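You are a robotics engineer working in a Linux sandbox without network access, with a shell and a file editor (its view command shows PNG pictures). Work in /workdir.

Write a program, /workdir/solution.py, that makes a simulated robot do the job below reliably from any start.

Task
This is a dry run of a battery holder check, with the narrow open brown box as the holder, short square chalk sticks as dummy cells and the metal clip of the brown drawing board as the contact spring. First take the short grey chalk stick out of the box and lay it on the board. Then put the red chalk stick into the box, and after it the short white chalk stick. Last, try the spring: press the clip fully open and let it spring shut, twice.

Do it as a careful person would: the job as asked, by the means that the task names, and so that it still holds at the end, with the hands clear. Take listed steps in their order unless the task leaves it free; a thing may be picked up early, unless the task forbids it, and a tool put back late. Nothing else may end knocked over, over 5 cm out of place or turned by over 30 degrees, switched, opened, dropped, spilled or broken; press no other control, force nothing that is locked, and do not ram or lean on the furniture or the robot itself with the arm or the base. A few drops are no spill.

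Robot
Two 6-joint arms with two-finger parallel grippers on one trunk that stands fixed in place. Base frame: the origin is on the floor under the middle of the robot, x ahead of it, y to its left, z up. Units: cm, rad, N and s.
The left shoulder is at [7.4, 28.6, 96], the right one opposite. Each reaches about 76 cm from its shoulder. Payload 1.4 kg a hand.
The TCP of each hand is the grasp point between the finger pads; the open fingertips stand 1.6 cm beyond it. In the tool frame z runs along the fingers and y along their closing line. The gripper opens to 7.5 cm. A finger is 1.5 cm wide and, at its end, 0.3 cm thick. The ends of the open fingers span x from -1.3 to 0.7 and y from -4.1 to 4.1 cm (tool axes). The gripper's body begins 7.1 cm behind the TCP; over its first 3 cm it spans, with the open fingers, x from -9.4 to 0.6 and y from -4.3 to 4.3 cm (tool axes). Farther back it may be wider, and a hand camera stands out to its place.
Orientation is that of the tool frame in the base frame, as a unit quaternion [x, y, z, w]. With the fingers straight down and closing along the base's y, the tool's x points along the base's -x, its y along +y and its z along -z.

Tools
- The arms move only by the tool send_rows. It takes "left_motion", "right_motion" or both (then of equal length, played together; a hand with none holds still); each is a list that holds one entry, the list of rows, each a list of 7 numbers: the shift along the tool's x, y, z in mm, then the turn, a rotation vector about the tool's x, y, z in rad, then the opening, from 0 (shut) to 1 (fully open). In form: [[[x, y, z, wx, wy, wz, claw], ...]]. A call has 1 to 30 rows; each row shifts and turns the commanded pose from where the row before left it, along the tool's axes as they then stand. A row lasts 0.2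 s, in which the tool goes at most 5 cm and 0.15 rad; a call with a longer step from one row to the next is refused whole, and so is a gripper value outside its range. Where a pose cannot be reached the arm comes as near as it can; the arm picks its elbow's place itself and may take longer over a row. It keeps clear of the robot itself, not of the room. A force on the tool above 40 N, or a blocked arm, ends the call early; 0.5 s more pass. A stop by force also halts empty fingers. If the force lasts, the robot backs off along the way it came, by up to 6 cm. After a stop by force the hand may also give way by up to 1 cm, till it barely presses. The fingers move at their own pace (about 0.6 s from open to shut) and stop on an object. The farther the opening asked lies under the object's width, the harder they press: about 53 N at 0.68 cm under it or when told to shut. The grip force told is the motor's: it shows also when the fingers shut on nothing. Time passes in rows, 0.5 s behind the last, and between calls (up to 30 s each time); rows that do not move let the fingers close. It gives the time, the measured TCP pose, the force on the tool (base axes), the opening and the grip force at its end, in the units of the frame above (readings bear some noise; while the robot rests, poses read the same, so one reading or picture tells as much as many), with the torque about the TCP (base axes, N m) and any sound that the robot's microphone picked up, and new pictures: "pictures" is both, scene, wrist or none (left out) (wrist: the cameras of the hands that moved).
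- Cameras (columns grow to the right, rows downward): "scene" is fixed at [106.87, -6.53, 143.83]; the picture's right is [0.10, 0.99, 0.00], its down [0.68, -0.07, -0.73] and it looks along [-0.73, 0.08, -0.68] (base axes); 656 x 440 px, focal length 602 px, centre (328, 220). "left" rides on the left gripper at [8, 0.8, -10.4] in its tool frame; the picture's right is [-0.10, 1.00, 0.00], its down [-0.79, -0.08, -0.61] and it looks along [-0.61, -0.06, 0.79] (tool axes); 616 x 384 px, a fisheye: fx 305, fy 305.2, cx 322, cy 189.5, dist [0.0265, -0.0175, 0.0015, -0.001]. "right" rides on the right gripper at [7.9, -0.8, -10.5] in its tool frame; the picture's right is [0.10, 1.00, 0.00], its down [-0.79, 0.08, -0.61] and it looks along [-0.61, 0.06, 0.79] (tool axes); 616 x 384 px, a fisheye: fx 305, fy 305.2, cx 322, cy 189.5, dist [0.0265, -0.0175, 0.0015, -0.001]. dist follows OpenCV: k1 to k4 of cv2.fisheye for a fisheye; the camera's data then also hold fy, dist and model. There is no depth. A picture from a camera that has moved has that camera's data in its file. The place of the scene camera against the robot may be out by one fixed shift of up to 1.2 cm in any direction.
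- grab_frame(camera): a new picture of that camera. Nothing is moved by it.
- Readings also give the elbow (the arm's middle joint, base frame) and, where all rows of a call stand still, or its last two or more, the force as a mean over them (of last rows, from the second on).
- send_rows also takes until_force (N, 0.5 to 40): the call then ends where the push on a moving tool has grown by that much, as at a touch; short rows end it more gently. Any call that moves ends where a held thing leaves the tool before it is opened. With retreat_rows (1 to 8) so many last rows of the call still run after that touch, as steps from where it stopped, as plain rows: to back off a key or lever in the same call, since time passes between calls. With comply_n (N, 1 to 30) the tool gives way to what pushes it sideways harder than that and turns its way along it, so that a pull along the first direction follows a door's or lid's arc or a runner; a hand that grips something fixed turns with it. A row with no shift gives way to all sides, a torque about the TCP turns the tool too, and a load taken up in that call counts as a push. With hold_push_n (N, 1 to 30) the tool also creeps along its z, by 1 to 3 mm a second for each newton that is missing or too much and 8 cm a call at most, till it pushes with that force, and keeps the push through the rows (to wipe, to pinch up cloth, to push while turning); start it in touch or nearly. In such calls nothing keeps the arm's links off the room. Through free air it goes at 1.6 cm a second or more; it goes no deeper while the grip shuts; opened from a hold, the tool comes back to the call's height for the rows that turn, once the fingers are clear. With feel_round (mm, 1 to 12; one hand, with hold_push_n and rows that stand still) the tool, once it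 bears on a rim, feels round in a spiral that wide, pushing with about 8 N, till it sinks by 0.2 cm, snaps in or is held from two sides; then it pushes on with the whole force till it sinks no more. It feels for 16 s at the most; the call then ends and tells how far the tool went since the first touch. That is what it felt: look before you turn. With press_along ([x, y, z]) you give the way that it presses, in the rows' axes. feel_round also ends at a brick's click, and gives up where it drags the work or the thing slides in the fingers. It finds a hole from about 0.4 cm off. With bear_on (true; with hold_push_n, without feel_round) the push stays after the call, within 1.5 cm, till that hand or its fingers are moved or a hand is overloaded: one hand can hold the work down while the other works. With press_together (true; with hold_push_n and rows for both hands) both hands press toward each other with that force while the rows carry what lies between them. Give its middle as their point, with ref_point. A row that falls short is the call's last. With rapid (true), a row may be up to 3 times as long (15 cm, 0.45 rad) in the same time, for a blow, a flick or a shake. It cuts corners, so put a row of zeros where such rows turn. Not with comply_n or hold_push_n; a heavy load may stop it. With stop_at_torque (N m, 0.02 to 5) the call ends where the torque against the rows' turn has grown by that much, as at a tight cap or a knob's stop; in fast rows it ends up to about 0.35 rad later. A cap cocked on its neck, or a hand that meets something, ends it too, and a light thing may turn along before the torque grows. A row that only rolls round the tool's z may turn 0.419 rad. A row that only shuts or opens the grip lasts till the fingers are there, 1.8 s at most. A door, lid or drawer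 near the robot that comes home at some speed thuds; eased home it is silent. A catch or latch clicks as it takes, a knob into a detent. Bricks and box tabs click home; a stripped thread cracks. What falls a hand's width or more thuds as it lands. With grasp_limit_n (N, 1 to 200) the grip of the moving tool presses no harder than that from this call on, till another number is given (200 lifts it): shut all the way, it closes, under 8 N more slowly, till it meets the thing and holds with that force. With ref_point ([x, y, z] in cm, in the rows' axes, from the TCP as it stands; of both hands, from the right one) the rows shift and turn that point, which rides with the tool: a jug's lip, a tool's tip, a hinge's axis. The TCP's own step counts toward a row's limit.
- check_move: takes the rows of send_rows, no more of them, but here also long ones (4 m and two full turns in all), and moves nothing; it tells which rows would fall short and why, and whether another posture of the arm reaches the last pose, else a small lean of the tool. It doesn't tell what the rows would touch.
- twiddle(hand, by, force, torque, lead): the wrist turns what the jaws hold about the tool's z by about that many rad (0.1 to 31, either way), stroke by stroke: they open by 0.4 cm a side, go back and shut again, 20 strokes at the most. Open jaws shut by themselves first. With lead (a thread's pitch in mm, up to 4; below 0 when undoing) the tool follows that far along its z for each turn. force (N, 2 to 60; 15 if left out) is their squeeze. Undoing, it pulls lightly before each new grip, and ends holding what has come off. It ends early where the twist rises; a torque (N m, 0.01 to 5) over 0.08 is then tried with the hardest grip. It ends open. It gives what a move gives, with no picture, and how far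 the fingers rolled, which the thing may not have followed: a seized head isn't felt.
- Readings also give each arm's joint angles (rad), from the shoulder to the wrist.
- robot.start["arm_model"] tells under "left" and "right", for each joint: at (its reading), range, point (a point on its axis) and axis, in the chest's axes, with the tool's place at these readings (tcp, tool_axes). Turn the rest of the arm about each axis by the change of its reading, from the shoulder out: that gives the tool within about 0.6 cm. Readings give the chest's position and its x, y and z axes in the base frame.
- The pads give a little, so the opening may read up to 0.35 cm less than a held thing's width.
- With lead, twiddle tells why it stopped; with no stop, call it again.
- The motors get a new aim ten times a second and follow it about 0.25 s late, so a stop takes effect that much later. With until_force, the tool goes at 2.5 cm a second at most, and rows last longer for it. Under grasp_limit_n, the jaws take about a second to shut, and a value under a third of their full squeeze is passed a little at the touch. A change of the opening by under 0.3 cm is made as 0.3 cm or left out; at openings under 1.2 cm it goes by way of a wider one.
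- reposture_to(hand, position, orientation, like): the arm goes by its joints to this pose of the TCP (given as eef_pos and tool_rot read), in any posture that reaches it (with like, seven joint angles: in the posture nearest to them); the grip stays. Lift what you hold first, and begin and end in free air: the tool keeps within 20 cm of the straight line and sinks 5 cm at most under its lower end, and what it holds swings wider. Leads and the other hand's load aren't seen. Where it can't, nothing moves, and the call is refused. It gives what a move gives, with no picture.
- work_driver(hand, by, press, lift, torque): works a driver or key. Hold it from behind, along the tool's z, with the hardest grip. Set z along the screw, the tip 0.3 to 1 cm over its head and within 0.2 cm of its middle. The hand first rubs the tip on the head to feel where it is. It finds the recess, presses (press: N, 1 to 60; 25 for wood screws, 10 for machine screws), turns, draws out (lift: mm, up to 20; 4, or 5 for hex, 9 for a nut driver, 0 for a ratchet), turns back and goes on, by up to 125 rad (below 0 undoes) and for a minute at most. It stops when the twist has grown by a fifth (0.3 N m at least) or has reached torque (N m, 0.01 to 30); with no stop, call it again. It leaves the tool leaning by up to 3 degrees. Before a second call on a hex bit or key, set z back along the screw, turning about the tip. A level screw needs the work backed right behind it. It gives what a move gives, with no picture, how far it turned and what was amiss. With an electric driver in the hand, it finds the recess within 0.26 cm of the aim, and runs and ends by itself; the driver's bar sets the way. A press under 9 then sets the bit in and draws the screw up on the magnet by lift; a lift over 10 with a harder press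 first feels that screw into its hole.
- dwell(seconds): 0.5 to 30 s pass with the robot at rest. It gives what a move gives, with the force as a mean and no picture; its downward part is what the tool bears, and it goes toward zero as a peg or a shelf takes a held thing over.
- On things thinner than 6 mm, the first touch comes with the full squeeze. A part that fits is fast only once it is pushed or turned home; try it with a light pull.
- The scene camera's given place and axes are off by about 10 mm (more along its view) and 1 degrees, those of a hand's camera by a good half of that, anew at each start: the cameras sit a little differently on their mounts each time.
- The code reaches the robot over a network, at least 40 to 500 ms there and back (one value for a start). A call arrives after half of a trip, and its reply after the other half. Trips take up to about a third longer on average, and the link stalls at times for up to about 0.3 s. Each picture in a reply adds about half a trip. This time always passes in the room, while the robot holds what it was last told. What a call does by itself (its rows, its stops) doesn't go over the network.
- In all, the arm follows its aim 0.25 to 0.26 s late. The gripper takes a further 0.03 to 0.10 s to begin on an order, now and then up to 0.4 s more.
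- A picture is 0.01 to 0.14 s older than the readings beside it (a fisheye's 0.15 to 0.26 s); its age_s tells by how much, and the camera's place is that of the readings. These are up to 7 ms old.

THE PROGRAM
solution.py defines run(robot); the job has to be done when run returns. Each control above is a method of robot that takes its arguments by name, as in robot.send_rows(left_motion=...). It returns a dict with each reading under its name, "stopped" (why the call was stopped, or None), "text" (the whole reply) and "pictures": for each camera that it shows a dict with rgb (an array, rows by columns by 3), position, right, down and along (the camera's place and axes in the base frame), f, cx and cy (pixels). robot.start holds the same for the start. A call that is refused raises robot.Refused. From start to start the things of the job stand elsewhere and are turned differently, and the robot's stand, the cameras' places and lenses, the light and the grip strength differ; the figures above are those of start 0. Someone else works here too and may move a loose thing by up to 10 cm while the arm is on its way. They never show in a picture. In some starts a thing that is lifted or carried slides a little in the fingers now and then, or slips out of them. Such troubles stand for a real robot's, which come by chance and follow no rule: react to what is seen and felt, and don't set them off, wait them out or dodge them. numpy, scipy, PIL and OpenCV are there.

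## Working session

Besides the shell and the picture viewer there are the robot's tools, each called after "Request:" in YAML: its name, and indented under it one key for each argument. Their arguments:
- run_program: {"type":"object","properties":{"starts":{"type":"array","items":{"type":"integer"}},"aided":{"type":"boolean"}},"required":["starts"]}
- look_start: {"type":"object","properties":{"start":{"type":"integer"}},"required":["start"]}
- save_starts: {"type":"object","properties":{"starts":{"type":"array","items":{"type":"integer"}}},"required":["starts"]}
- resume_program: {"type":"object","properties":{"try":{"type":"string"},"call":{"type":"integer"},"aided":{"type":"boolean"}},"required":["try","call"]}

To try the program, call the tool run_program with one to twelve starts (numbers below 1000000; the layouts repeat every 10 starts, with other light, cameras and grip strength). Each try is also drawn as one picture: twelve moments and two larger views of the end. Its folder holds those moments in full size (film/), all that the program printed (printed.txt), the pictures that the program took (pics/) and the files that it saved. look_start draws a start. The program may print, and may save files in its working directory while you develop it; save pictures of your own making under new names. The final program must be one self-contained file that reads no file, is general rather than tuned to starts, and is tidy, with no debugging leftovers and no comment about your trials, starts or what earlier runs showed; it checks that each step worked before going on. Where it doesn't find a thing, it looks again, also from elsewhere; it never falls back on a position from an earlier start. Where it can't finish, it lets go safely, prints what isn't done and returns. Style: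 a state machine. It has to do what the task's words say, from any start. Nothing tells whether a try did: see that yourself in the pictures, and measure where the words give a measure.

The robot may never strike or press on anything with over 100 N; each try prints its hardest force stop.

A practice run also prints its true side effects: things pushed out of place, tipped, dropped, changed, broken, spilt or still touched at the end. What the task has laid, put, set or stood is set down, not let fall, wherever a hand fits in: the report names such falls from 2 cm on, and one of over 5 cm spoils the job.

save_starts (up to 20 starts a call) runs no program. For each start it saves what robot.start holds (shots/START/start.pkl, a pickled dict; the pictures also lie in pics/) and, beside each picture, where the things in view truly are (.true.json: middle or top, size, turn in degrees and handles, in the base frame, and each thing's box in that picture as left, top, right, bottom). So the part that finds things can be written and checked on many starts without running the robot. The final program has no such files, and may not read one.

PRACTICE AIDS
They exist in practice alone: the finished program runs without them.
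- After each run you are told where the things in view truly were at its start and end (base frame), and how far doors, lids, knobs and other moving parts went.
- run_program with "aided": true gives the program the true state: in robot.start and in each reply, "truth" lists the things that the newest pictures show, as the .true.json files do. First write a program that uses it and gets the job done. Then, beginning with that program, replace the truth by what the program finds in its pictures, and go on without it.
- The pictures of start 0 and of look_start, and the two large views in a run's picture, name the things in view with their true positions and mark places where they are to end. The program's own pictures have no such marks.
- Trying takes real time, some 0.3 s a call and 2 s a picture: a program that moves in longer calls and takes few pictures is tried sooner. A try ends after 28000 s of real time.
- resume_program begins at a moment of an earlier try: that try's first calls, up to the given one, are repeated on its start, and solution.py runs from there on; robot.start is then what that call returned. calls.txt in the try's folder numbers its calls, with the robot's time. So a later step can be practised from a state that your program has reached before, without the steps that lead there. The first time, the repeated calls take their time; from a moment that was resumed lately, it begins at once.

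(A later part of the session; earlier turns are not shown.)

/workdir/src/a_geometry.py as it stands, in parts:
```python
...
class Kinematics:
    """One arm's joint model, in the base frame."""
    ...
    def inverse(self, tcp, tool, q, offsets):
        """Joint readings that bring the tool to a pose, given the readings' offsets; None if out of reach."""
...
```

```bash
cd /workdir; cat src/b_views.py
```

```text
# ---------------------------------------------------------------------------------- pictures

class View:
    """A picture with its camera model and the best estimate of where it was taken from."""

    FISHEYE_RIM = 1.04

    def __init__(self, picture, side=None, q=None, opening=None):
        self.rgb, self.side, self.q, self.opening = picture["rgb"], side, q, opening
        self.focal = np.array([picture["f"], picture.get("fy", picture["f"])])
        self.centre = np.array([picture["cx"], picture["cy"]]) - 0.5
        self.distortion = picture["dist"] if picture.get("model") == "fisheye" else None
        self.told_place = np.array(picture["position"], float)
        self.told_axes = nearest_rotation(np.array([picture["right"], picture["down"], picture["along"]]).T)
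        self.place, self.axes = self.told_place, self.told_axes
        self.tcp = self.tool = None
        self.own = np.zeros(6)  # shift and turn of this picture that the arm's model does not explain
        self.shown = np.ones(self.rgb.shape[:2], np.float32)

    def project(self, points):
        local = (points - self.place) @ self.axes
        if self.distortion is None:
            scale = 1 / np.maximum(local[..., 2], 1e-3)
        else:
            off_axis = np.maximum(np.hypot(local[..., 0], local[..., 1]), 1e-9)
            angle = np.arctan2(off_axis, local[..., 2])
            bent = angle * np.polyval([*self.distortion[::-1], 1.0], np.minimum(angle, self.FISHEYE_RIM) ** 2)
            scale = bent / off_axis
        return self.centre + self.focal * local[..., :2] * scale[..., None]

    def sample(self, points, *images):
        """Values of the images at a 2-d array of points; zero outside the picture."""
        pixels = self.project(points).astype(np.float32)
        return [cv2.remap(image, pixels, None, cv2.INTER_LINEAR) for image in images]

    def mask_hand(self):
        """Marks what the fingers, the hand's body and the fisheye's dark rim cover."""
        self.shown[:] = 0
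        cv2.circle(self.shown, np.int32(self.centre), int(self.FISHEYE_RIM * self.focal[0]), 1, -1)
        parts = [finger[i:i + 2].reshape(-1, 3) for finger in finger_sections(self.opening) for i in range(5)]
        parts += [cuboid(10.0, 1.0, 3.5) + [-4.3, y, -9.3] for y in np.arange(-5.0, 5.5)]
        for part in parts:
            hull = cv2.convexHull(np.int32(np.round(self.project(self.tcp + part @ self.tool.T))))
            cv2.fillConvexPoly(self.shown, hull, 0)
            cv2.polylines(self.shown, [hull], True, 0, 5)

    @cached_property
    def colours(self):
        """How well each pixel fits each kind of surface, from 0 to 1."""
        r, g, b = cv2.split(cv2.GaussianBlur(self.rgb.astype(np.float32), (0, 0), 0.7) + 6)
        redness, yellowness = np.log(r / g), np.log(g / b)
        sure = (yellowness > 0.9) & (redness < 0.5) & (r > 70)
        table_r, table_gb = (np.median(r[sure]), np.median((g - b)[sure])) if sure.sum() > 500 else (190.0, 110.0)
        red = ramp(redness, 0.5, 0.68) * (1 - ramp(g / table_r, 0.42, 0.55))
        plain = 1 - ramp(redness + yellowness, 0.22, 0.4)
        glare = np.maximum(ramp(r / table_r, 0.95, 1.1), ramp((g - b) / table_gb, 0.45, 0.65))
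        wood, light = (1 - red) * (1 - plain), b / table_r
        return {"table": wood * np.maximum(ramp(yellowness, 0.6, 0.9), glare),
                "brown": wood * (1 - ramp(yellowness, 0.45, 1.15)) * (1 - glare),
                "red": red,
                "metal": plain,
                "white": plain * ramp(light, 0.5, 0.7),
                "grey": plain * ramp(light, 0.15, 0.25) * (1 - ramp(light, 0.85, 1.0))}

    def grain(self, grid):
        """The table's fine pattern on a grid of points, and where it can be trusted."""
        green, table, shown = self.sample(grid, self.rgb[..., 1].astype(np.float32), self.colours["table"], self.shown)
        cm_per_pixel = ((grid - self.place) ** 2).sum(-1) / (self.place[2] - grid[..., 2]) / self.focal[0]
        good = cv2.erode(np.float32((table > 0.5) & (shown > 0.99) & (cm_per_pixel < 0.32)), np.ones((5, 5)))
        level = np.log(green + 10) * good
        fine, coarse = (cv2.GaussianBlur(level, (0, 0), s) / (cv2.GaussianBlur(good, (0, 0), s) + 1e-6)
                        for s in (1.2, 6))
        return np.clip(fine - coarse, -0.1, 0.1) * good, good


def peak_offset(scores):
    """Sub-pixel offset of a correlation's peak from its middle, and its sharpness; None if there is no clear one."""
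    i, j = np.unravel_index(scores.argmax(), scores.shape)
    if scores[i, j] < 0.55 or min(i, j) == 0 or max(i, j) == len(scores) - 1:
        return None
    near = scores[i - 1:i + 2, j - 1:j + 2].astype(float)
    slope = np.array([near[2, 1] - near[0, 1], near[1, 2] - near[1, 0]]) / 2
    twist = (near[2, 2] + near[0, 0] - near[2, 0] - near[0, 2]) / 4
    bend = -np.array([[np.diff(near[:, 1], 2)[0], twist], [twist, np.diff(near[1], 2)[0]]])
    if np.linalg.eigvalsh(bend)[0] < 1e-4:
        return None
    offset = np.array([i, j]) - len(scores) // 2 + np.clip(np.linalg.solve(bend, slope), -1, 1)
    return offset, np.linalg.cholesky(bend / (1.05 - near[1, 1])).T


def match_grain(first, second, table_z, reach):
    """Patches of table seen in both views: their rays in each camera's frame, and their weights."""
    cell, half = 0.1, 20
    grid = flat_grid(first.place + 10 * first.axes[:, 2], 24, cell, table_z)
    (one, one_good), (two, two_good) = first.grain(grid), second.grain(grid)
    wide = half + int(reach / cell)
    found = []
    for i, j in itertools.product(range(wide, len(grid) - wide, half), repeat=2):
        patch = np.s_[i - half:i + half, j - half:j + half]
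        if min(one_good[patch].mean(), two_good[patch].mean()) > 0.8:
            around = two[i - wide:i + wide, j - wide:j + wide]
            peak = peak_offset(cv2.matchTemplate(around, one[patch], cv2.TM_CCOEFF_NORMED))
            if peak:
                found.append((grid[i, j], grid[i, j] + cell * np.r_[peak[0], 0], peak[1] * 3 / cell))
    if len(found) < 8:
        return None
    here, there, weights = map(np.array, zip(*found))
    return (here - first.place) @ first.axes, (there - second.place) @ second.axes, weights


def flat_grid(centre, half_size, cell, z):
    steps = np.arange(-half_size, half_size, cell)
    return np.stack(np.meshgrid(centre[0] + steps, centre[1] + steps, [z], indexing="ij"), -1)[:, :, 0]


def fingertip_pixels(views):
    """The two open fingers' apexes, from pictures in which only the background changes; None if unclear."""
    view = views[-1]
    brightest = np.max([cv2.GaussianBlur(v.rgb[..., 0].astype(np.float32), (0, 0), 0.6) for v in views], axis=0)
    apexes = []
    for x, y in np.int32(view.project(view.tcp + apex_points(view.opening) @ view.tool.T)):
        window = brightest[y - 45:y + 45, x - 35:x + 35]
        finger, background = np.percentile(window, 5), np.median(window[:25])
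        if background < 1.5 * finger + 15:
            return None
        _, labels, stats, _ = cv2.connectedComponentsWithStats(np.uint8(window < 0.6 * finger + 0.4 * background))
        rows, columns = np.nonzero(labels == 1 + stats[1:, cv2.CC_STAT_AREA].argmax())
        top = rows.min()
        if top == 0 or rows.max() < len(window) - 1 or np.sum(rows == top + 3) > 11:
            return None
        apexes.append([x - 35 + columns[rows < top + 3].mean(), y - 45 + top - 0.5])
    return np.array(apexes)


def apex_points(opening):
    return (FINGER_APEX + [0, opening / 2, 0]) * [[1, -1, 1], [1, 1, 1]]


class Survey:
    """Bundle adjustment of both arms' joint offsets, the cameras' places and the table's height."""

    ARM_SPREAD = [0.02, 0.03, 0.04, 0.06, 0.06, 0.05] + [0.7] * 3 + [0.012] * 3  # joints, mount shift, mount turn
    WRIST_SPREAD = [0.1] * 3 + [0.004] * 3
    SCENE_SPREAD = [1.5] * 3 + [0.025] * 3
    SLOTS = {"left": 1, "right": 13}
    SHARED = 25

    def __init__(self, kinematics, scene):
        self.kinematics, self.scene = kinematics, scene
        self.views, self.matches, self.fingertips = [scene], {}, {}
        self.shared = np.zeros(self.SHARED)  # the table's height, then each arm's twelve numbers
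        self.scene_height = None

    @property
    def table_z(self):
        return TABLE_GUESS + self.shared[0]

    def arm(self, side):
        """Joint offsets, and the shift and turn of the camera on its mount."""
        return np.split(self.shared[self.SLOTS[side]:self.SLOTS[side] + 12], [6, 9])

    def set_scale(self, scale):
        """Takes in that things on the table look `scale` times their true size to the scene camera."""
        self.scene_height = (self.scene.place[2] - self.table_z) / scale
        self.shared[0] = self.scene.place[2] - self.scene_height - TABLE_GUESS

    def scene_view(self, picture):
        view = View(picture)
        view.place, view.axes = self.scene.place, self.scene.axes
        return view

    def add(self, view):
        """Ties a wrist picture to the scene picture and to its neighbours. Tells whether that worked."""
        self.pose(view)
        view.mask_hand()
        apart = [(np.linalg.norm(other.place - view.place), i) for i, other in enumerate(self.views) if other.side]
        partners = [self.scene] + [self.views[i] for distance, i in sorted(apart) if 2 < distance < 25][:2]
        known = sum(other.side == view.side for other, _ in self.matches)
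        self.views.append(view)
        for reach in (5.0, 1.5, 0.5) if known < 4 else (2.0, 0.5):
            for other in partners:
                self.matches.pop((view, other), None)
                match = match_grain(view, other, self.table_z, reach)
                if match:
                    self.matches[view, other] = match
            misfits = self.adjust()
        for other in partners:
            if misfits.get((view, other), 0) > 1.5:
                del self.matches[view, other]
                self.adjust()
        view.mask_hand()
        return any((view, other) in self.matches for other in partners)

    def find_fingertips(self, side):
        """Fixes the camera's place on the hand by where it sees the fingertips."""
        views = [view for view in self.views if view.side == side and view.opening > FULL_OPENING - 0.1]
        pixels = fingertip_pixels(views) if views else None
        if pixels is not None:
            self.fingertips[side] = views[-1], pixels
            self.adjust()
            for view in views:
                view.mask_hand()
        return pixels is not None

    def pose(self, view):
        """Updates a view's pose. Returns the derivative of its shift and turn by the shared numbers."""
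        derivative = np.zeros((6, self.SHARED))
        place, axes = view.told_place, view.told_axes
        if view.side:
            offsets, shift, twist = self.arm(view.side)
            read_tcp, read_tool = self.kinematics[view.side].forward(view.q)
            tcp, tool, joint_axes, joint_points = self.kinematics[view.side].chain(view.q + offsets)
            place = tcp + tool @ (read_tool.T @ (place - read_tcp) + shift)
            axes = tool @ turn(twist) @ read_tool.T @ axes
            slot = self.SLOTS[view.side]
            derivative[:, slot:slot + 6] = np.vstack([np.cross(joint_axes, place - joint_points).T, joint_axes.T])
            derivative[:, slot + 6:slot + 12] = np.kron(np.eye(2), tool)
            view.tcp, view.tool = place + view.own[:3] + turn(view.own[3:]) @ (tcp - place), turn(view.own[3:]) @ tool
        view.place, view.axes = place + view.own[:3], turn(view.own[3:]) @ axes
        return derivative

    def adjust(self):
        """Robust Gauss-Newton steps over all that was seen. Returns each pair of views' typical misfit."""
        spread = np.concatenate([[5.0], self.ARM_SPREAD * 2]
                                + [self.WRIST_SPREAD if view.side else self.SCENE_SPREAD for view in self.views])
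        columns = {view: self.SHARED + 6 * i + np.arange(6) for i, view in enumerate(self.views)}
        misfits = {}
        for tolerance in (12, 5, 2, 1.2, 1.2):
            derivatives = {view: self.pose(view) for view in self.views}
            terms = list(self.anchors())
            for pair, (*rays, weights) in self.matches.items():
                gap, jacobian = self.table_gap(pair, rays, derivatives)
                gap = np.einsum("nij,nj->ni", weights, gap)
                size = np.linalg.norm(gap, axis=1)
                misfits[pair], trust = np.median(size), 1 / np.hypot(1, size / tolerance)
                jacobian = (weights @ jacobian * trust[:, None, None]).reshape(2 * len(gap), -1)
                terms.append((np.r_[:self.SHARED, columns[pair[0]], columns[pair[1]]],
                              (gap * trust[:, None]).ravel(), jacobian))
            values = np.concatenate([self.shared] + [view.own for view in self.views])
            normal, gradient = np.diag(spread ** -2), values / spread ** 2
            for used, residual, jacobian in terms:
                normal[np.ix_(used, used)] += jacobian.T @ jacobian
                gradient[used] += jacobian.T @ residual
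            values = values - np.linalg.solve(normal, gradient)
            self.shared = values[:self.SHARED]
            for view in self.views:
                view.own = values[columns[view]]
        for view in self.views:
            self.pose(view)
        return misfits

    def table_gap(self, pair, rays, derivatives):
        """How far apart matched rays meet the table, with the derivative by the shared and both views' numbers."""
        gap, shared, own = 0, 0, []
        for view, local, sign in zip(pair, rays, (1, -1)):
            ray = local @ view.axes.T
            slope, drop = ray / ray[:, 2:], self.table_z - view.place[2]
            gap = gap + sign * (view.place + slope * drop)[:, :2]
            by_shift = sign * (np.eye(3) - slope[:, :, None] * UP)[:, :2]
            own.append(np.concatenate([by_shift, -by_shift @ skew(slope * drop)], axis=2))
            shared = shared + own[-1] @ derivatives[view]
            shared[:, :, 0] += sign * slope[:, :2]
        return gap, np.concatenate([shared] + own, axis=2)

    def anchors(self):
        """The scale from the board's size and the fingertips' pixels, as (columns, residual, derivative)."""
        if self.scene_height:
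            spread = 0.3
            residual = self.scene.place[2] - self.table_z - self.scene_height
            yield [0, self.SHARED + 2], np.array([residual]) / spread, np.array([[-1.0, 1.0]]) / spread
        for side, (view, pixels) in self.fingertips.items():
            spread, step = 0.7, 1e-3
            tips = view.tcp + apex_points(view.opening) @ view.tool.T
            seen = view.project(tips)
            motions = [np.tile(axis, (2, 1)) for axis in view.tool.T]
            motions += [np.cross(axis, tips - view.place) for axis in view.tool.T]
            jacobian = np.array([(view.project(tips - step * motion) - seen).ravel() / step for motion in motions]).T
            yield self.SLOTS[side] + np.arange(6, 12), (seen - pixels).ravel() / spread, jacobian / spread
```

```bash
cd /workdir; cat src/c_things.py; cat solution.py
```

```text
# ------------------------------------------------------------------------------------ things

@dataclass(frozen=True)
class Kind:
    name: str
    colour: str
    length: float
    width: float
    height: float


STICK_SIDE = 0.63
GREY = Kind("grey stick", "grey", 4.7, STICK_SIDE, STICK_SIDE)
RED = Kind("red stick", "red", 6.5, STICK_SIDE, STICK_SIDE)
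WHITE = Kind("white stick", "white", 5.6, STICK_SIDE, STICK_SIDE)
STICKS = (GREY, RED, WHITE)
BOX = Kind("box", "brown", 15.0, 5.0, 1.8)
BOARD = Kind("board", "brown", 35.0, 25.0, 0.4)
BOX_WALL = 0.15


@dataclass(frozen=True, eq=False)
class Thing:
    """A block that lies flat, with the middle of its underside at `foot` and its length along `yaw`."""

    kind: Kind
    foot: np.ndarray
    yaw: float
    score: float = 0.0
    seen: float = 0.0
    scale: float = 1.0

    def world(self, local):
        return self.foot + np.asarray(local) @ turn(self.yaw * UP).T

    def local(self, points):
        return (points - self.foot) @ turn(self.yaw * UP)

    def corners(self):
        return self.world(self.scale * cuboid(self.kind.length, self.kind.width, self.kind.height))

    def inset(self, points):
        """How far inside the footprint the points lie; negative outside."""
        return ([self.kind.length / 2, self.kind.width / 2] - np.abs(self.local(points)[..., :2])).min(-1)

    def gap(self, points):
        """Distance from the block of the nearest of the points; negative if one is inside or under it."""
        local = self.local(points)
        beyond = np.c_[np.abs(local[:, :2]) - [self.kind.length / 2, self.kind.width / 2],
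                       local[:, 2] - self.kind.height]
        return (np.linalg.norm(np.maximum(beyond, 0), axis=1) + np.minimum(beyond.max(1), 0)).min()

    def part(self, x, y, length, width, height):
        return Thing(Kind("part", "", length, width, height), self.world([x, y, 0]), self.yaw)


def outline(view, corners):
    """Points around a convex body's outline as the view sees it, at its middle height, with outward normals."""
    level = (corners[:, 2].min() + corners[:, 2].max()) / 2
    flat = view.place + (corners - view.place) * ((view.place[2] - level) / (view.place[2] - corners[:, 2:]))
    hull = flat[cv2.convexHull(np.float32(flat[:, :2]), returnPoints=False).ravel()]
    edges = np.roll(hull, -1, axis=0) - hull
    lengths = np.linalg.norm(edges, axis=1)
    points, normals = [], []
    for start, edge, length in zip(hull, edges, lengths):
        if length > 0.015 * lengths.sum():
            count = max(5, int(120 * length / lengths.sum()))
            points.append(start + np.linspace(0.12, 0.88, count)[:, None] * edge)
            normals.append(np.tile(np.cross(edge, UP) / length, (count, 1)))
    return np.vstack(points), np.vstack(normals)


def behind_box(view, points, box):
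    """Which of the points a wall of the box hides from the view."""
    rim_z = box.foot[2] + BOX.height
    at_rim = points + (view.place - points) * ((rim_z - points[:, 2:]) / (view.place[2] - points[:, 2:]))
    return np.where(box.inset(points) > -0.3, box.inset(at_rim) < 0.35, box.inset(at_rim) > -0.2)


def fit(view, thing, reach, box=None, free_scale=False):
    """Moves a thing till its outline lies on the edges of its colour, and scores the match."""
    colour = view.colours[thing.kind.colour]
    band = 0.25 if thing.kind.width < 1 else 0.4
    cell = band / 6
    for span in np.maximum(reach * np.array([1, 1, 0.5, 0.3, 0.2]), 0.3):
        points, normals = outline(view, thing.corners())
        steps = cell * np.arange(-round(span / cell) - 6, round(span / cell) + 7)
        value, shown = view.sample(points[:, None] + steps[:, None] * normals[:, None], colour, view.shown)
        drop = cv2.filter2D(value, -1, np.float32([[1, 2, 3, 4, 5, 6, 0, -6, -5, -4, -3, -2, -1]]) / 21)
        drop = (drop * (cv2.erode(shown, np.ones((1, 13))) > 0.99) * (1 - 0.25 * (steps / span) ** 2))[:, 6:-6]
        offset = steps[6:-6][drop.argmax(1)]
        open_to_view = ~behind_box(view, points, box) if box else np.ones(len(points), bool)
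        used = (drop.max(1) > 0.22) & open_to_view
        arms = points - thing.foot
        rows = np.c_[normals[:, :2], np.cross(arms, normals)[:, 2], (arms * normals).sum(1) * free_scale][used]
        change = np.zeros(4)
        for tolerance in span * np.array([2, 0.6, 0.3, 0.2]):
            weighted = rows.T / (1 + ((offset[used] - rows @ change) / tolerance) ** 2)
            change = np.linalg.solve(weighted @ rows + np.diag([0.3, 0.3, 1, 1]), weighted @ offset[used])
        thing = replace(thing, foot=thing.foot + [*change[:2], 0], yaw=thing.yaw + change[2],
                        scale=thing.scale * (1 + change[3]))
    return scored(view, thing, box)


def scored(view, thing, box=None):
    """The thing with how much of its outline the view shows, and how well its four sides match there."""
    points, normals = outline(view, thing.corners())
    steps = np.array([-0.3, 0.4]) if thing.kind.width < 1 else np.array([-0.6, 0.6])
    value, shown = view.sample(points[:, None] + steps[:, None] * normals[:, None],
                               view.colours[thing.kind.colour], view.shown)
    known = (shown.min(1) > 0.99) & (~behind_box(view, points, box) if box else True)
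    sides = np.round((np.arctan2(normals[:, 1], normals[:, 0]) - thing.yaw) / (np.pi / 2)) % 4
    contrast = value[:, 0] - value[:, 1]
    weight = np.where(sides % 2, 1.0, 0.6) / np.bincount(np.int32(sides), minlength=4)[np.int32(sides)] * known
    return replace(thing, score=contrast @ weight / max(weight.sum(), 1e-6), seen=known.mean())


def candidates(view, kind, middle, half_size, table_z, count=4):
    """The places in a square of the table that look most like the kind of thing."""
    cell, ring = (0.2, 0.6) if kind.width < 1 else (kind.length / 35, kind.length / 10)
    grid = flat_grid(middle, half_size, cell, table_z + kind.height / 2)
    value, shown = view.sample(grid, view.colours[kind.colour], view.shown)
    signed = (2 * value - 1) * shown
    size = int((np.hypot(kind.length, kind.width) / 2 + 2 * ring) / cell)
    stencil = np.stack(np.meshgrid(*[cell * np.arange(-size, size + 1)] * 2, [0], indexing="ij"), -1)[:, :, 0]
    yaws, scores = np.linspace(0, np.pi, 30, endpoint=False), []
    for yaw in yaws:
        inset = Thing(kind, np.zeros(3), yaw).inset(stencil)
        inside, around = inset >= 0, (inset < -ring / 2) & (inset > -1.5 * ring)
        kernel = np.float32(inside / inside.sum() - around / around.sum())
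        scores.append(cv2.filter2D(signed, -1, kernel, borderType=cv2.BORDER_CONSTANT))
    best, best_yaw = np.max(scores, axis=0), yaws[np.argmax(scores, axis=0)]
    for _ in range(count):
        at = np.unravel_index(best.argmax(), best.shape)
        if best[at] > 0.6:
            yield Thing(kind, np.r_[grid[at][:2], table_z], best_yaw[at])
        best[np.linalg.norm(grid - grid[at], axis=-1) < kind.length / 2] = 0


import pickle, time
import numpy as np, cv2
from scipy.spatial.transform import Rotation as Rot

def down(yaw):
    return Rot.from_rotvec([0,0,yaw]).as_matrix() @ np.diag([-1.,1.,-1.])

class Arm:
    def __init__(s, robot, side, log):
        s.robot=robot; s.side=side; s.log=log
        s.r=robot.start
        s.p=np.array(s.r[side+'_eef_pos'],float); s.R=Rot.from_quat(s.r[side+'_tool_rot']).as_matrix(); s.g=1.0
    def meas(s):
        return np.array(s.r[s.side+'_eef_pos'],float), Rot.from_quat(s.r[s.side+'_tool_rot']).as_matrix()
    def rows(s,p,R,g,step=3.0,turn=0.12,hold=0):
        rv=Rot.from_matrix(s.R.T@R).as_rotvec(); d=np.array(p,float)-s.p
        n=int(max(1,np.ceil(np.linalg.norm(d)/step),np.ceil(np.linalg.norm(rv)/turn)))
        out=[];Rc=s.R.copy();dR=Rot.from_rotvec(rv/n).as_matrix()
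        for i in range(n):
            out.append([*(Rc.T@d/n*10),*(rv/n),g]); Rc=Rc@dR
        out+= [[0,0,0,0,0,0,g]]*hold
        return [[float(x) for x in r] for r in out]
    def go(s,p=None,R=None,g=None,step=3.0,turn=0.12,hold=0,tag='',**kw):
        p=s.p if p is None else np.array(p,float); R=s.R if R is None else R; g=s.g if g is None else g
        rows=s.rows(p,R,g,step,turn,hold)
        while rows:
            k=dict(kw)
            if len(rows)>30: k.pop('pictures',None)
            s.r=s.robot.send_rows(**{s.side+'_motion':[rows[:30]]},**k); rows=rows[30:]
        s.p=p.copy(); s.R=R.copy(); s.g=g
        mp,mR=s.meas()
        print(tag,'t',s.r['time_s'],'cmd',np.round(p,2),'err',np.round(mp-p,2),'rot',np.round(np.degrees(Rot.from_matrix(mR@R.T).as_rotvec()),2),'F',s.r[s.side+'_force'],'w',s.r[s.side+'_gripper_width'],s.r[s.side+'_grasp_force'],s.r['stopped'])
        s.log.append(dict(tag=tag,side=s.side,cmd=(p.copy(),R.copy(),g),r=dict(s.r)))
        return s.r
def thing(r,name,key='centre'):
    for t in r['truth']['things'] if isinstance(r['truth'],dict) else r['truth']:
        if t['name']==name and key in t: return t
import numpy as np
from scipy.spatial.transform import Rotation as Rot
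def rotvec(v):
    return Rot.from_rotvec(v).as_matrix()
class Kin:
    def __init__(s,start,side):
        m=start['arm_model'][side]
        s.idx=[i for i in range(7) if np.linalg.norm(m['axis'][i])>0.5]
        C=np.array(start['chest axes'],float).T; o=np.array(start['chest position'],float)
        s.at=np.array(m['at'])[s.idx]; s.lim=np.array(m['range'])[s.idx]
        s.pt=np.array(m['point'])[s.idx]@C.T+o; s.ax=np.array(m['axis'])[s.idx]@C.T
        s.ax/=np.linalg.norm(s.ax,axis=1)[:,None]
        s.tcp=C@np.array(m['tcp'])+o; s.R0=Rot.from_matrix(C@np.array(m['tool_axes']).T).as_matrix()
    def fk(s,q,full=False):
        R=np.eye(3); t=np.zeros(3); A=[];P=[]
        Rs=rotvec(s.ax*(q-s.at)[:,None])
        for i in range(6):
            A.append(R@s.ax[i]); P.append(R@s.pt[i]+t)
            t=t+R@(s.pt[i]-Rs[i]@s.pt[i]); R=R@Rs[i]
        p=R@s.tcp+t
        if full: return p,R@s.R0,np.array(A),np.array(P)
        return p,R@s.R0
    def ik(s,p,R,q=None,margin=0.03):
        q=s.at.copy() if q is None else q.copy()
        for it in range(60):
            pp,RR,A,P=s.fk(q,True)
            e=np.r_[p-pp,20*Rot.from_matrix(R@RR.T).as_rotvec()]
            if np.linalg.norm(e)<0.02: return q
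            J=np.vstack([np.cross(A,pp-P).T,20*A.T])
            dq=np.linalg.solve(J.T@J+0.5*np.eye(6),J.T@e)
            dq*=min(1,0.4/np.abs(dq).max())
            q=np.clip(q+dq,s.lim[:,0]+margin,s.lim[:,1]-margin)
        return None
def down(yaw):
    return rotvec([0,0,yaw]) @ np.diag([-1.,1.,-1.])
def leaned(yaw,lean,bearing):
    return rotvec(lean*np.array([np.sin(bearing),-np.cos(bearing),0]))@down(yaw)
def lean_for(k,p,yaw,extra=3):
    b=np.arctan2(p[1]-k.pt[0][1],p[0]-k.pt[0][0])
    for lean in range(0,60,2):
        q=k.ik(np.array(p,float),leaned(yaw,np.radians(lean),b))
        if q is not None and q[2]>0.35: break
    return leaned(yaw,np.radians(lean+extra),b)
def run(robot):
    log=[dict(tag='start',r=dict(robot.start))]
    a=Arm(robot,'right',log); b=Arm(robot,'left',log); k=Kin(robot.start,'right')
    b.go([25,40,98],down(0),tag='park')
    a.go([25,-40,98],down(0),tag='park',pictures='scene')
    box=np.array(thing(robot.start,'grey pastel stick')['centre'])
    def at(p,yaw,tag,pic='wrist',R=None):
        p=np.array(p,float); R=lean_for(k,p,yaw) if R is None else R
        a.go(p,R,pictures=pic,tag=tag,hold=1)
    c=box+[-13,0,0]
    at(c+[-5,0,16],0.3,'a')
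    at(c+[0,0,12],0.3,'b')
    R=a.R
    for d in ([0,0,-5],[0,0,4],[4,0,0],[-4,0,0],[0,4,0],[0,-4,0]):
        p=c+[-3,0,10]
        at(p+d,0,'off',R=R); at(p,0,'back',R=R)
    for yaw in (1.0,1.6,0.3,-0.5,-1.2): at(c+[0,0,7],yaw,'yaw')
    at(box+[0,0,12],0,'box'); R=a.R
    for z in (8,5,8): at(box+[0,0,z],0,'box',R=R)
    at(box+[0,0,10],1.57,'box90'); R=a.R
    for z in (7,5,7): at(box+[0,0,z],0,'box90',R=R)
    at(box+[-5,0,9],0.3,'x')
    at(box+[0,0,9],-1.4,'box-90')
    at(box+[-15,15,9],0.6,'board')
    at(box+[-20,25,7],0.8,'board')
    at(box+[-22,0,8],0.3,'near')
    pickle.dump(log,open('log.pkl','wb'))
```

View /workdir/start0/pics/000_scene.png

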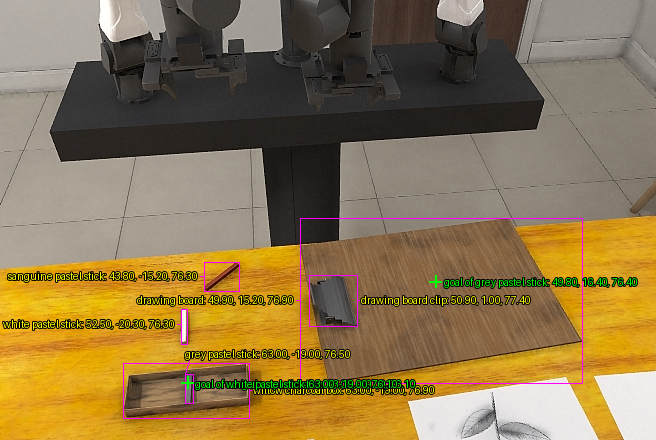

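```bash
cd /workdir; cat dev/t9.py; cat dev/t10.py; cat dev/cam.py; cat dev/gt.py; ls runs/003_start0 runs/003_start0/pics | head -80; cat shots/0/pics/*scene*.true.json 2>/dev/null | head -c 3000; ls shots/0 shots/0/*
```

```text
import pickle
exec(open('src/a_geometry.py').read()+open('src/b_views.py').read())
def paint(v):
    c=v.colours; im=c['table'][...,None]*[200,200,0]+c['red'][...,None]*[255,0,0]+c['brown'][...,None]*[100,50,0]+c['white'][...,None]*[255,255,255]+(c['metal']-c['white'])[...,None]*[0,90,200]
    return np.clip(im*(0.35+0.65*v.shown[...,None]),0,255).astype(np.uint8)
if __name__=='__main__':
    T=[]
    for i in (0,2,7,8,9,13,12,18):
        st=pickle.load(open(f'shots/{i}/start.pkl','rb')); T.append(paint(View(st['pictures']['scene']))[140:])
    cv2.imwrite('tmp/f.png',np.vstack([np.hstack(T[i:i+2]) for i in (0,2,4,6)])[...,::-1])
    T=[]
    for n in (0,1,2):
        log=pickle.load(open(f'runs/003_start{n}/log.pkl','rb')); st=log[0]['r']
        K={s:Kinematics(st,s) for s in ('left','right')}; S=Survey(K,View(log[2]['r']['pictures']['scene']))
        for j,i in enumerate((3,18,21,24,28)):
            r=log[i]['r']; v=View(r['pictures']['right'],'right',np.array(r['right_joint angles'])[K['right'].joints],r['right_gripper_width'])
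            ok=S.add(v)
            if j==2: print('tips',S.find_fingertips('right'))
            print(n,i,ok,[len(m[2]) for k,m in S.matches.items() if k[0] is v],np.round(S.table_z,2),np.round(np.degrees(S.arm('right')[0]),1),np.round(S.arm('right')[1],2),np.round(v.own[:3],2))
            if j>2: T.append(paint(v))
    cv2.imwrite('tmp/f2.png',np.vstack([np.hstack(T[i:i+2]) for i in (0,2,4)])[...,::-1])
import pickle,json,sys,time
exec(open('src/a_geometry.py').read()+open('src/b_views.py').read()+open('src/c_things.py').read())
N={'willow box':BOX,'grey pastel stick':GREY,'sanguine pastel stick':RED,'white pastel stick':WHITE,'drawing board':BOARD}
for i in range(20):
    st=pickle.load(open(f'shots/{i}/start.pkl','rb')); v=View(st['pictures']['scene']); t0=time.time()
    T={N[t['name']]:np.array(t.get('centre',t.get('top'))) for t in json.load(open(f'shots/{i}/pics/000_scene.true.json'))['things'] if t['name'] in N}
    out=''; box=None
    for k in (BOARD,BOX,GREY,RED,WHITE):
        c=[fit(v,t,1.5 if k.width>1 else 0.6,box,k is BOARD) for t in candidates(v,k,[50,0],40,76)]
        c=sorted([t for t in c if t.seen>0.4],key=lambda t:-t.score)
        if k is BOX: box=c[0]
        if not c: out+=' NONE |'; continue
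        d=c[0].foot[:2]-T[k][:2]
        out+=' %s %5.1f %5.1f s%.2f v%.2f n%.2f'%(k.name[:4],*d,c[0].score,c[0].seen,c[1].score if len(c)>1 else 0)+(' x%.3f'%c[0].scale if k is BOARD else '')+' |'
    print('%2d'%i,out,round(time.time()-t0,1))
import numpy as np, itertools
from scipy.spatial.transform import Rotation as Rot
from scipy.optimize import least_squares
def cam_pose(pic):
    R=Rot.from_matrix(np.array([pic['right'],pic['down'],pic['along']]).T).as_matrix()
    return np.array(pic['position'],float),R
def project(pic,p,R,X):
    c=(np.asarray(X)-p)@R
    if pic.get('model')=='fisheye':
        r=np.hypot(c[...,0],c[...,1]); th=np.arctan2(r,c[...,2]); k=pic['dist']; t2=th*th
        d=th*(1+t2*(k[0]+t2*(k[1]+t2*(k[2]+t2*k[3]))))/np.maximum(r,1e-9)
        return np.stack([pic['cx']+pic['f']*d*c[...,0],pic['cy']+pic['fy']*d*c[...,1]],-1)
    return np.stack([pic['cx']+pic['f']*c[...,0]/c[...,2],pic['cy']+pic['f']*c[...,1]/c[...,2]],-1)
def corners(t):
    R=Rot.from_euler('z',t['yaw'],degrees=True).as_matrix()
    return np.array(list(itertools.product((-.5,.5),repeat=3)))*t['size']@R.T+t['centre']
def true_pose(pic,truth,verbose=False):
    p0,R0=cam_pose(pic); H,W=pic['rgb'].shape[:2]
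    T=[t for t in truth if 'box' in t and 'size' in t and len(t['size'])==3 and t.get('tilt',0)==0 and 'pencil' not in t['name']]
    def res(x):
        p=p0+x[:3]; R=Rot.from_rotvec(x[3:]).as_matrix()@R0; out=[]
        for t in T:
            uv=project(pic,p,R,corners(t)); b=np.r_[uv.min(0),uv.max(0)]
            w=np.array([1<t['box'][0],1<t['box'][1],t['box'][2]<W-2,t['box'][3]<H-2])*1.0
            out.append((b-t['box'])*w)
        return np.concatenate(out+[x[:3]*0.1])
    s=least_squares(res,np.zeros(6),loss='soft_l1')
    if verbose:
        for t,r in zip(T,s.fun[:-3].reshape(-1,4)): print('    ',t['name'],np.round(r,1))
    return p0+s.x[:3],Rot.from_rotvec(s.x[3:]).as_matrix()@R0,s.x,np.median(np.abs(s.fun))
"""Ground-truth wrist camera poses: align to an orthophoto made from the (truth-calibrated) scene camera."""
import sys; sys.path.insert(0,'dev')
from cam import *
import pickle, json, cv2
X0,X1,Y0,Y1,S=25,95,-55,45,0.1
xs=np.arange(X0,X1,S); ys=np.arange(Y0,Y1,S)
GX,GY=np.meshgrid(xs,ys,indexing='ij')
def inrect(t,m=0):
    a=np.radians(t['yaw']); dx=GX-t['centre'][0]; dy=GY-t['centre'][1]
    return (np.abs(dx*np.cos(a)+dy*np.sin(a))<t['size'][0]/2+m)&(np.abs(-dx*np.sin(a)+dy*np.cos(a))<t['size'][1]/2+m)
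def heights(truth):
    Z=np.full(GX.shape,76.0); ok=np.ones(GX.shape,bool)
    for t in truth:
        if t['name']=='drawing board' and 'centre' in t: Z[inrect(t)]=76.4
        elif t['name']=='drawing board clip': ok&=np.hypot(GX-t['pivot'][0],GY-t['pivot'][1])>7
        elif t['name']=='willow charcoal box': ok&=~inrect(t,3); ok&=GX>t['centre'][0]-23.5
        elif 'size' in t and 'centre' in t: ok&=~inrect(t,1.3)
    return Z,ok
def ortho(pic,p,R,Z):
    P=np.stack([GX,GY,Z],-1); uv=project(pic,p,R,P).astype(np.float32)
    im=cv2.remap(pic['rgb'],uv[...,0]-0.5*OFF,uv[...,1]-0.5*OFF,cv2.INTER_CUBIC)
    dark=cv2.dilate((pic['rgb'].max(2)<65).astype(np.uint8),np.ones((9,9)))
    ok=cv2.remap(1-dark,uv[...,0],uv[...,1],cv2.INTER_NEAREST)>0
    d=P-p; ok&=(d@R[:,2]>0)
    return im,ok
OFF=1
def feat(im,ok):
    g=np.log(im.astype(np.float32)[...,1]+10); w=ok.astype(np.float32)
    b=lambda s: cv2.GaussianBlur(g*w,(0,0),s)/(cv2.GaussianBlur(w,(0,0),s)+1e-6)
    return np.clip(b(1.3)-b(7),-0.1,0.1)*w
def align(pic,ref,refok,Z,p,R,passes=(35,12,6)):
    for rad in passes:
        im,ok=ortho(pic,p,R,Z); d=np.hypot(np.hypot(GX-p[0],GY-p[1]),Z-p[2])
        ok&=d*d/(p[2]-76)<75
        f=feat(im,ok); h=22; W=[];U=[];Hs=[]
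        for i in range(h+rad,len(xs)-h-rad,16):
            for j in range(h+rad,len(ys)-h-rad,16):
                if not(ok[i-h:i+h,j-h:j+h].all() and refok[i-h:i+h,j-h:j+h].mean()>0.9): continue
                c=cv2.matchTemplate(ref[i-h-rad:i+h+rad,j-h-rad:j+h+rad],f[i-h:i+h,j-h:j+h],cv2.TM_CCOEFF_NORMED)
                a,b=np.unravel_index(c.argmax(),c.shape)
                if c[a,b]<0.55 or min(a,b)<1 or max(a,b)>2*rad-1: continue
                g=np.array([c[a+1,b]-c[a-1,b],c[a,b+1]-c[a,b-1]])/2
                x=(c[a+1,b+1]+c[a-1,b-1]-c[a+1,b-1]-c[a-1,b+1])/4
                H=-np.array([[c[a+1,b]+c[a-1,b]-2*c[a,b],x],[x,c[a,b+1]+c[a,b-1]-2*c[a,b]]])
                if np.linalg.eigvalsh(H)[0]<1e-4: continue
                s=np.clip(np.linalg.solve(H,g),-1,1)
                U.append([xs[i],ys[j],Z[i,j]]); W.append([xs[i]+(a-rad+s[0])*S,ys[j]+(b-rad+s[1])*S,Z[i,j]]); Hs.append(np.linalg.cholesky(H/(1.02-c[a,b])))
        if len(U)<12: return p,R,0,9
        U=np.array(U);W=np.array(W);Hs=np.array(Hs); D=U-p
        def res(x):
            d=D@Rot.from_rotvec(x[3:]).as_matrix().T; o=p+x[:3]
            Q=o+d*((W[:,2]-o[2])/d[:,2])[:,None]
            return np.einsum('ni,nij->nj',(Q-W)[:,:2]/S,Hs).ravel()
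        x=np.zeros(6)
        for fs in (3,1,0.3): x=least_squares(res,x,loss='cauchy',f_scale=fs).x
        e=np.median(np.abs(res(x)))
        p=p+x[:3]; R=Rot.from_rotvec(x[3:]).as_matrix()@R
    return p,R,len(U),e
def reference(start_no,scene,truth):
    tr=json.load(open(f'shots/{start_no}/pics/000_scene.true.json'))['things']
    p,R,x,e=true_pose(scene,tr)
    Z,ok=heights(truth); im,o=ortho(scene,p,R,Z)
    return feat(im,ok&o),ok&o,Z,im,x
if __name__=='__main__':
    run=sys.argv[1]; n=int(run.split('start')[1])
    log=pickle.load(open(run+'/log.pkl','rb'))
    ref,ok,Z,im,x=reference(n,log[2]['r']['pictures']['scene'],log[0]['r']['truth'])
    print('scene err',np.round(x[:3],2),np.round(np.degrees(x[3:]),2))
    cv2.imwrite('tmp/ref.png',np.hstack([im[...,::-1],cv2.cvtColor((ref*1200+128).astype(np.uint8),cv2.COLOR_GRAY2BGR)])[:,:,:])
    out=[]; dp=np.zeros(3); dR=np.eye(3)
    for l in log[3:]:
        pic=l['r']['pictures']['right']; p0,R0=cam_pose(pic)
        p,R,n,e=align(pic,ref,ok,Z,p0+dp,dR@R0)
        if e<0.3 : dp=p-p0; dR=R@R0.T
        print(f"{l['tag']:7s}",np.round(p-p0,2),np.round(np.degrees(Rot.from_matrix(R@R0.T).as_rotvec()),2),n,round(e,2),l['r']['right_joint angles'])
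        out.append((p,R,n,e))
    pickle.dump(out,open(run+'/gt.pkl','wb'))
runs/003_start0:
ba.pkl
calls.txt
film
film.png
gt.pkl
log.pkl
pics
printed.txt
solution.py

runs/003_start0/pics:
000_left.json
000_left.png
000_right.json
000_right.png
000_scene.json
000_scene.png
002_scene.json
002_scene.png
003_right.json
003_right.png
004_right.json
004_right.png
005_right.json
005_right.png
007_right.json
007_right.png
008_right.json
008_right.png
009_right.json
009_right.png
010_right.json
010_right.png
012_right.json
012_right.png
013_right.json
013_right.png
014_right.json
014_right.png
015_right.json
015_right.png
017_right.json
017_right.png
018_right.json
018_right.png
019_right.json
019_right.png
020_right.json
020_right.png
022_right.json
022_right.png
023_right.json
023_right.png
025_right.json
025_right.png
026_right.json
026_right.png
027_right.json
027_right.png
029_right.json
029_right.png
030_right.json
030_right.png
031_right.json
031_right.png
032_right.json
032_right.png
034_right.json
034_right.png
035_right.json
035_right.png
036_right.json
036_right.png
037_right.json
037_right.png
039_right.json
039_right.png
040_right.json
040_right.png
{"time_s": 0.0, "things": [{"name": "grey pastel stick", "centre": [63.0, -19.0, 76.5], "size": [4.7, 0.6, 0.6], "yaw": 0.0, "tilt": 0, "foot_top_z": [76.1, 76.8], "box": [185, 374, 193, 403]}, {"name": "drawing board", "top": [49.8, 16.4, 76.4], "size": [24.4, 31.0], "yaw": -176.0}, {"name": "sanguine pastel stick", "centre": [43.8, -15.2, 76.3], "size": [6.5, 0.6, 0.6], "yaw": -47.0, "tilt": 0, "foot_top_z": [76.0, 76.6], "box": [204, 262, 239, 291]}, {"name": "willow box", "top": [63.0, -19.0, 76.1], "size": [14.4, 4.4], "yaw": -90.0}, {"name": "white pastel stick", "centre": [52.5, -20.3, 76.3], "size": [5.6, 0.6,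 0.6], "yaw": 3.0, "tilt": 0, "foot_top_z": [76.0, 76.6], "box": [181, 309, 187, 344]}, {"name": "drawing board clip", "centre": [50.9, 1.0, 77.4], "handles": [[51.1, -1.8, 78.8]], "moves": "turns", "axis": [1.0, 0.07, 0.0], "pivot": [51.0, -0.4, 77.4], "now": -0.0, "shut_open": [0.0, 32.0], "box": [309, 275, 357, 326]}, {"name": "drawing board", "centre": [49.9, 15.2, 76.9], "size": [25.0, 35.0, 1.8], "yaw": -176.0, "tilt": 0, "foot_top_z": [76.0, 77.8], "box": [300, 218, 582, 383]}, {"name": "willow charcoal box", "centre": [63.0, -19.0, 76.9], "size": [15.0, 5.0, 1.8], "yaw": -90.0, "tilt": 0, "foot_top_z": [76.0, 77.8], "box": [123, 363, 249, 418]}]}shots/0/start.pkl

shots/0:
pics
start.pkl

shots/0/pics:
000_left.json
000_left.png
000_left.true.json
000_right.json
000_right.png
000_right.true.json
000_scene.json
000_scene.png
000_scene.true.json
```

```bash
cd /workdir; cat > dev/t11.py <<'E'
import pickle
exec(open('src/a_geometry.py').read())
np.set_printoptions(precision=2,suppress=True,linewidth=200)
for n in (0,1,2):
    log=pickle.load(open(f'runs/003_start{n}/log.pkl','rb')); st=log[0]['r']
    K=Kinematics(st,'right'); K.low[2]=0.1; qp=np.array(st['right_joint angles'])[K.joints]
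    D=[];Lg=[]
    for l in log[2:]:
        q=np.array(l['r']['right_joint angles'])[K.joints]; aim=K.inverse(l['cmd'][0],l['cmd'][1],q,np.zeros(6))
        if aim is None: qp=q; continue
        D.append(np.degrees(q-qp)); Lg.append(np.degrees(aim-q)); qp=q
        if n==0: print(f"{l['tag']:6s}",D[-1],Lg[-1])
    D=np.array(D);Lg=np.array(Lg)
    for j in range(6):
        up=Lg[D[:,j]>0.5,j]; dn=Lg[D[:,j]<-0.5,j]
        print(n,j,'up %.2f sd %.2f  dn %.2f sd %.2f'%(np.median(up),up.std(),np.median(dn),dn.std()))
print(st['arm_model']['right'])
E
python dev/t11.py
```

```text
park   [-50.59 -14.27  19.94  -5.79   0.8  -50.19] [-0.16  0.26  0.29 -0.29 -0.42 -0.57]
a      [ 38.73  41.88 -42.34  -2.81  -0.69  20.91] [ 0.13  0.77 -0.59  0.34  0.28  0.35]
b      [ -1.32  15.13 -17.3    2.18   0.06  -0.97] [-0.13  0.86 -0.85  0.52  0.22 -0.25]
off    [  0.69  -3.95  25.21 -20.05   0.     0.29] [ 0.11 -0.84  0.39 -0.22  0.27  0.39]
back   [-0.06 -2.86 -5.9   9.11  0.    0.  ] [ 0.17 -1.04  0.05 -0.03  0.27  0.39]
off    [ 0.   -0.92 -7.51  8.48  0.    0.  ] [ 0.17 -1.07  0.07 -0.08  0.27  0.39]
back   [ 0.    0.    6.42 -8.02  0.    0.  ] [ 0.17 -0.11  1.12 -0.48  0.28  0.39]
off    [ -0.92  11.63 -21.31   9.74   0.    -0.63] [-0.13  0.61  0.   -0.14  0.21 -0.19]
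back   [  0.8  -10.83  21.94 -10.03   0.     0.52] [ 0.28 -0.91  0.5  -0.2   0.27  0.5 ]
off    [ 1.49 -9.17 15.47 -6.3   0.    1.43] [ 0.23 -1.    0.7  -0.31  0.35  0.5 ]
back   [ -0.97   7.68 -14.61   5.9    0.    -0.74] [-0.23  0.58 -0.37  0.21  0.27 -0.19]
off    [ 4.35  3.32 -5.9   2.58  0.    4.01] [ 0.11  0.61 -0.41  0.22  0.52  0.49]
back   [-4.7  -1.83  5.33 -2.01  0.11 -4.01] [ 0.11 -0.91  0.2  -0.36  0.16 -0.18]
off    [-4.87 -2.29  4.01 -1.89  0.   -4.98] [ 0.07 -0.91  0.17 -0.15 -0.1  -0.11]
back   [ 4.87  0.17 -3.21  1.2   0.    4.3 ] [ 0.11  1.2  -0.58  0.32  0.17  0.5 ]
yaw    [  2.29   7.1   -4.93  -1.26   0.23 -36.78] [ 0.23  0.5  -0.07 -0.41  0.06 -0.42]
yaw    [  1.83  -3.95   9.63  -4.93   0.   -32.83] [ 0.18 -1.04  0.51 -0.19  0.15 -0.18]
yaw    [ -4.7    6.99 -15.41   7.22  -0.11  68.93] [-0.24  0.64 -0.29  0.13 -0.    0.26]
yaw    [-3.9  -1.32  4.93 -2.12 -0.23 41.77] [-0.21 -1.16  0.68 -0.53  0.02  0.48]
yaw    [-2.01 -6.47 11.97 -5.5  -0.06 38.04] [-0.16 -1.15  0.68 -0.53 -0.02  0.58]
box    [  1.32  10.6  -30.42  -9.17  -0.23 -66.23] [ 0.04  0.38  0.29 -0.69  0.04 -0.3 ]
box    [ 0.    0.4   7.1  -8.42  0.    0.  ] [ 0.04  0.54  1.22 -0.87  0.04 -0.3 ]
box    [ 0.    1.66  4.13 -5.5   0.    0.  ] [ 0.04  0.44  1.03 -0.86  0.03 -0.3 ]
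box    [ 0.   -0.06 -2.92  4.87  0.    0.  ] [ 0.04 -1.06  0.02 -0.24  0.04 -0.3 ]
box90  [  5.5    3.67 -11.97  17.7    1.89 -84.57] [ 0.11 -1.01  0.56 -0.16  0.28 -0.55]
box90  [ 0.   -0.11  5.27 -5.96  0.    0.  ] [ 0.1  -0.46  1.27 -0.63  0.28 -0.56]
box90  [ 0.    0.    3.09 -3.72  0.   -0.11] [ 0.1   0.44  1.01 -0.63  0.28 -0.45]
box90  [ 0.    0.   -1.09  2.69  0.    0.  ] [ 0.11 -0.48 -0.7   0.39  0.28 -0.44]
x      [-2.92 -0.17 -7.79 11.92 -0.97 69.1 ] [-0.18 -1.08  0.56 -0.29 -0.29  0.3 ]
box-90 [-6.3  -0.11  3.5  -5.39 -2.12 91.39] [-0.12 -0.92  0.55 -0.37  0.14  0.36]
board  [ 25.61  -2.81  -0.29  12.2    1.32 -88.18] [ 0.12  0.38 -0.22 -0.07  0.42 -0.47]
board  [12.49  1.09  1.72 -7.33  0.29  0.29] [-0.01  1.65 -1.87  0.83  0.13  0.15]
near   [-26.93 -26.47  47.5   -9.97   0.11   2.12] [ 0.   -0.72  0.16  0.12 -0.02 -0.24]
0 0 up 0.11 sd 0.08  dn -0.14 sd 0.11
0 1 up 0.61 sd 0.59  dn -0.91 sd 0.48
0 2 up 0.55 sd 0.69  dn -0.07 sd 0.42
0 3 up -0.03 sd 0.25  dn -0.36 sd 0.39
0 4 up 0.28 sd 0.37  dn 0.14 sd 0.24
0 5 up 0.48 sd 0.21  dn -0.25 sd 0.16
1 0 up 0.21 sd 0.12  dn -0.06 sd 0.11
1 1 up 0.76 sd 0.59  dn -0.61 sd 0.57
1 2 up 0.06 sd 0.65  dn -0.64 sd 0.74
1 3 up 0.43 sd 0.36  dn -0.11 sd 0.38
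1 4 up 0.10 sd 0.30  dn -0.18 sd 0.05
1 5 up 0.32 sd 0.10  dn -0.23 sd 0.16
2 0 up 0.20 sd 0.08  dn -0.17 sd 0.08
2 1 up 0.75 sd 0.75  dn -0.71 sd 0.40
2 2 up 0.19 sd 0.32  dn -0.67 sd 0.50
2 3 up 0.40 sd 0.33  dn -0.09 sd 0.28
2 4 up 0.26 sd 0.09  dn -0.16 sd 0.10
2 5 up 0.18 sd 0.16  dn -0.37 sd 0.18
{'at': [-0.5613, 0.43005, 0.0, 1.41546, 1.28386, 1.58214, -0.56077], 'range': [[-2.58309, 3.01942], [-1.53589, 2.05949], [0.0, 0.0], [0.03491, 3.05433], [-1.53589, 1.53589], [0.03491, 3.10669], [-2.05949, 2.05949]], 'point': [[6.0, -30.0, -4.09], [7.69, -31.06, 0.0], [7.69, -31.06, 0.0], [17.01, -36.92, 24.0], [38.35, -50.34, 23.12], [41.77, -52.49, 15.77], [38.44, -50.45, 12.2]], 'axis': [[0.0, 0.0, 1.0], [0.5323, 0.8466, 0.0], [0.0, 0.0, 0.0], [0.5323, 0.8466, 0.0], [0.5323, 0.8466, 0.0], [-0.8465, 0.5322, -0.0122], [0.0043, -0.0161, -0.9999]], 'slides': [False, False, False, False, False, False, False], 'tcp': [34.1, -50.65, -0.92], 'tool_axes': [[-1.0, 0.0005, -0.0043], [0.0005, 0.9999, -0.0161], [0.0043, -0.0161, -0.9999]]}
```

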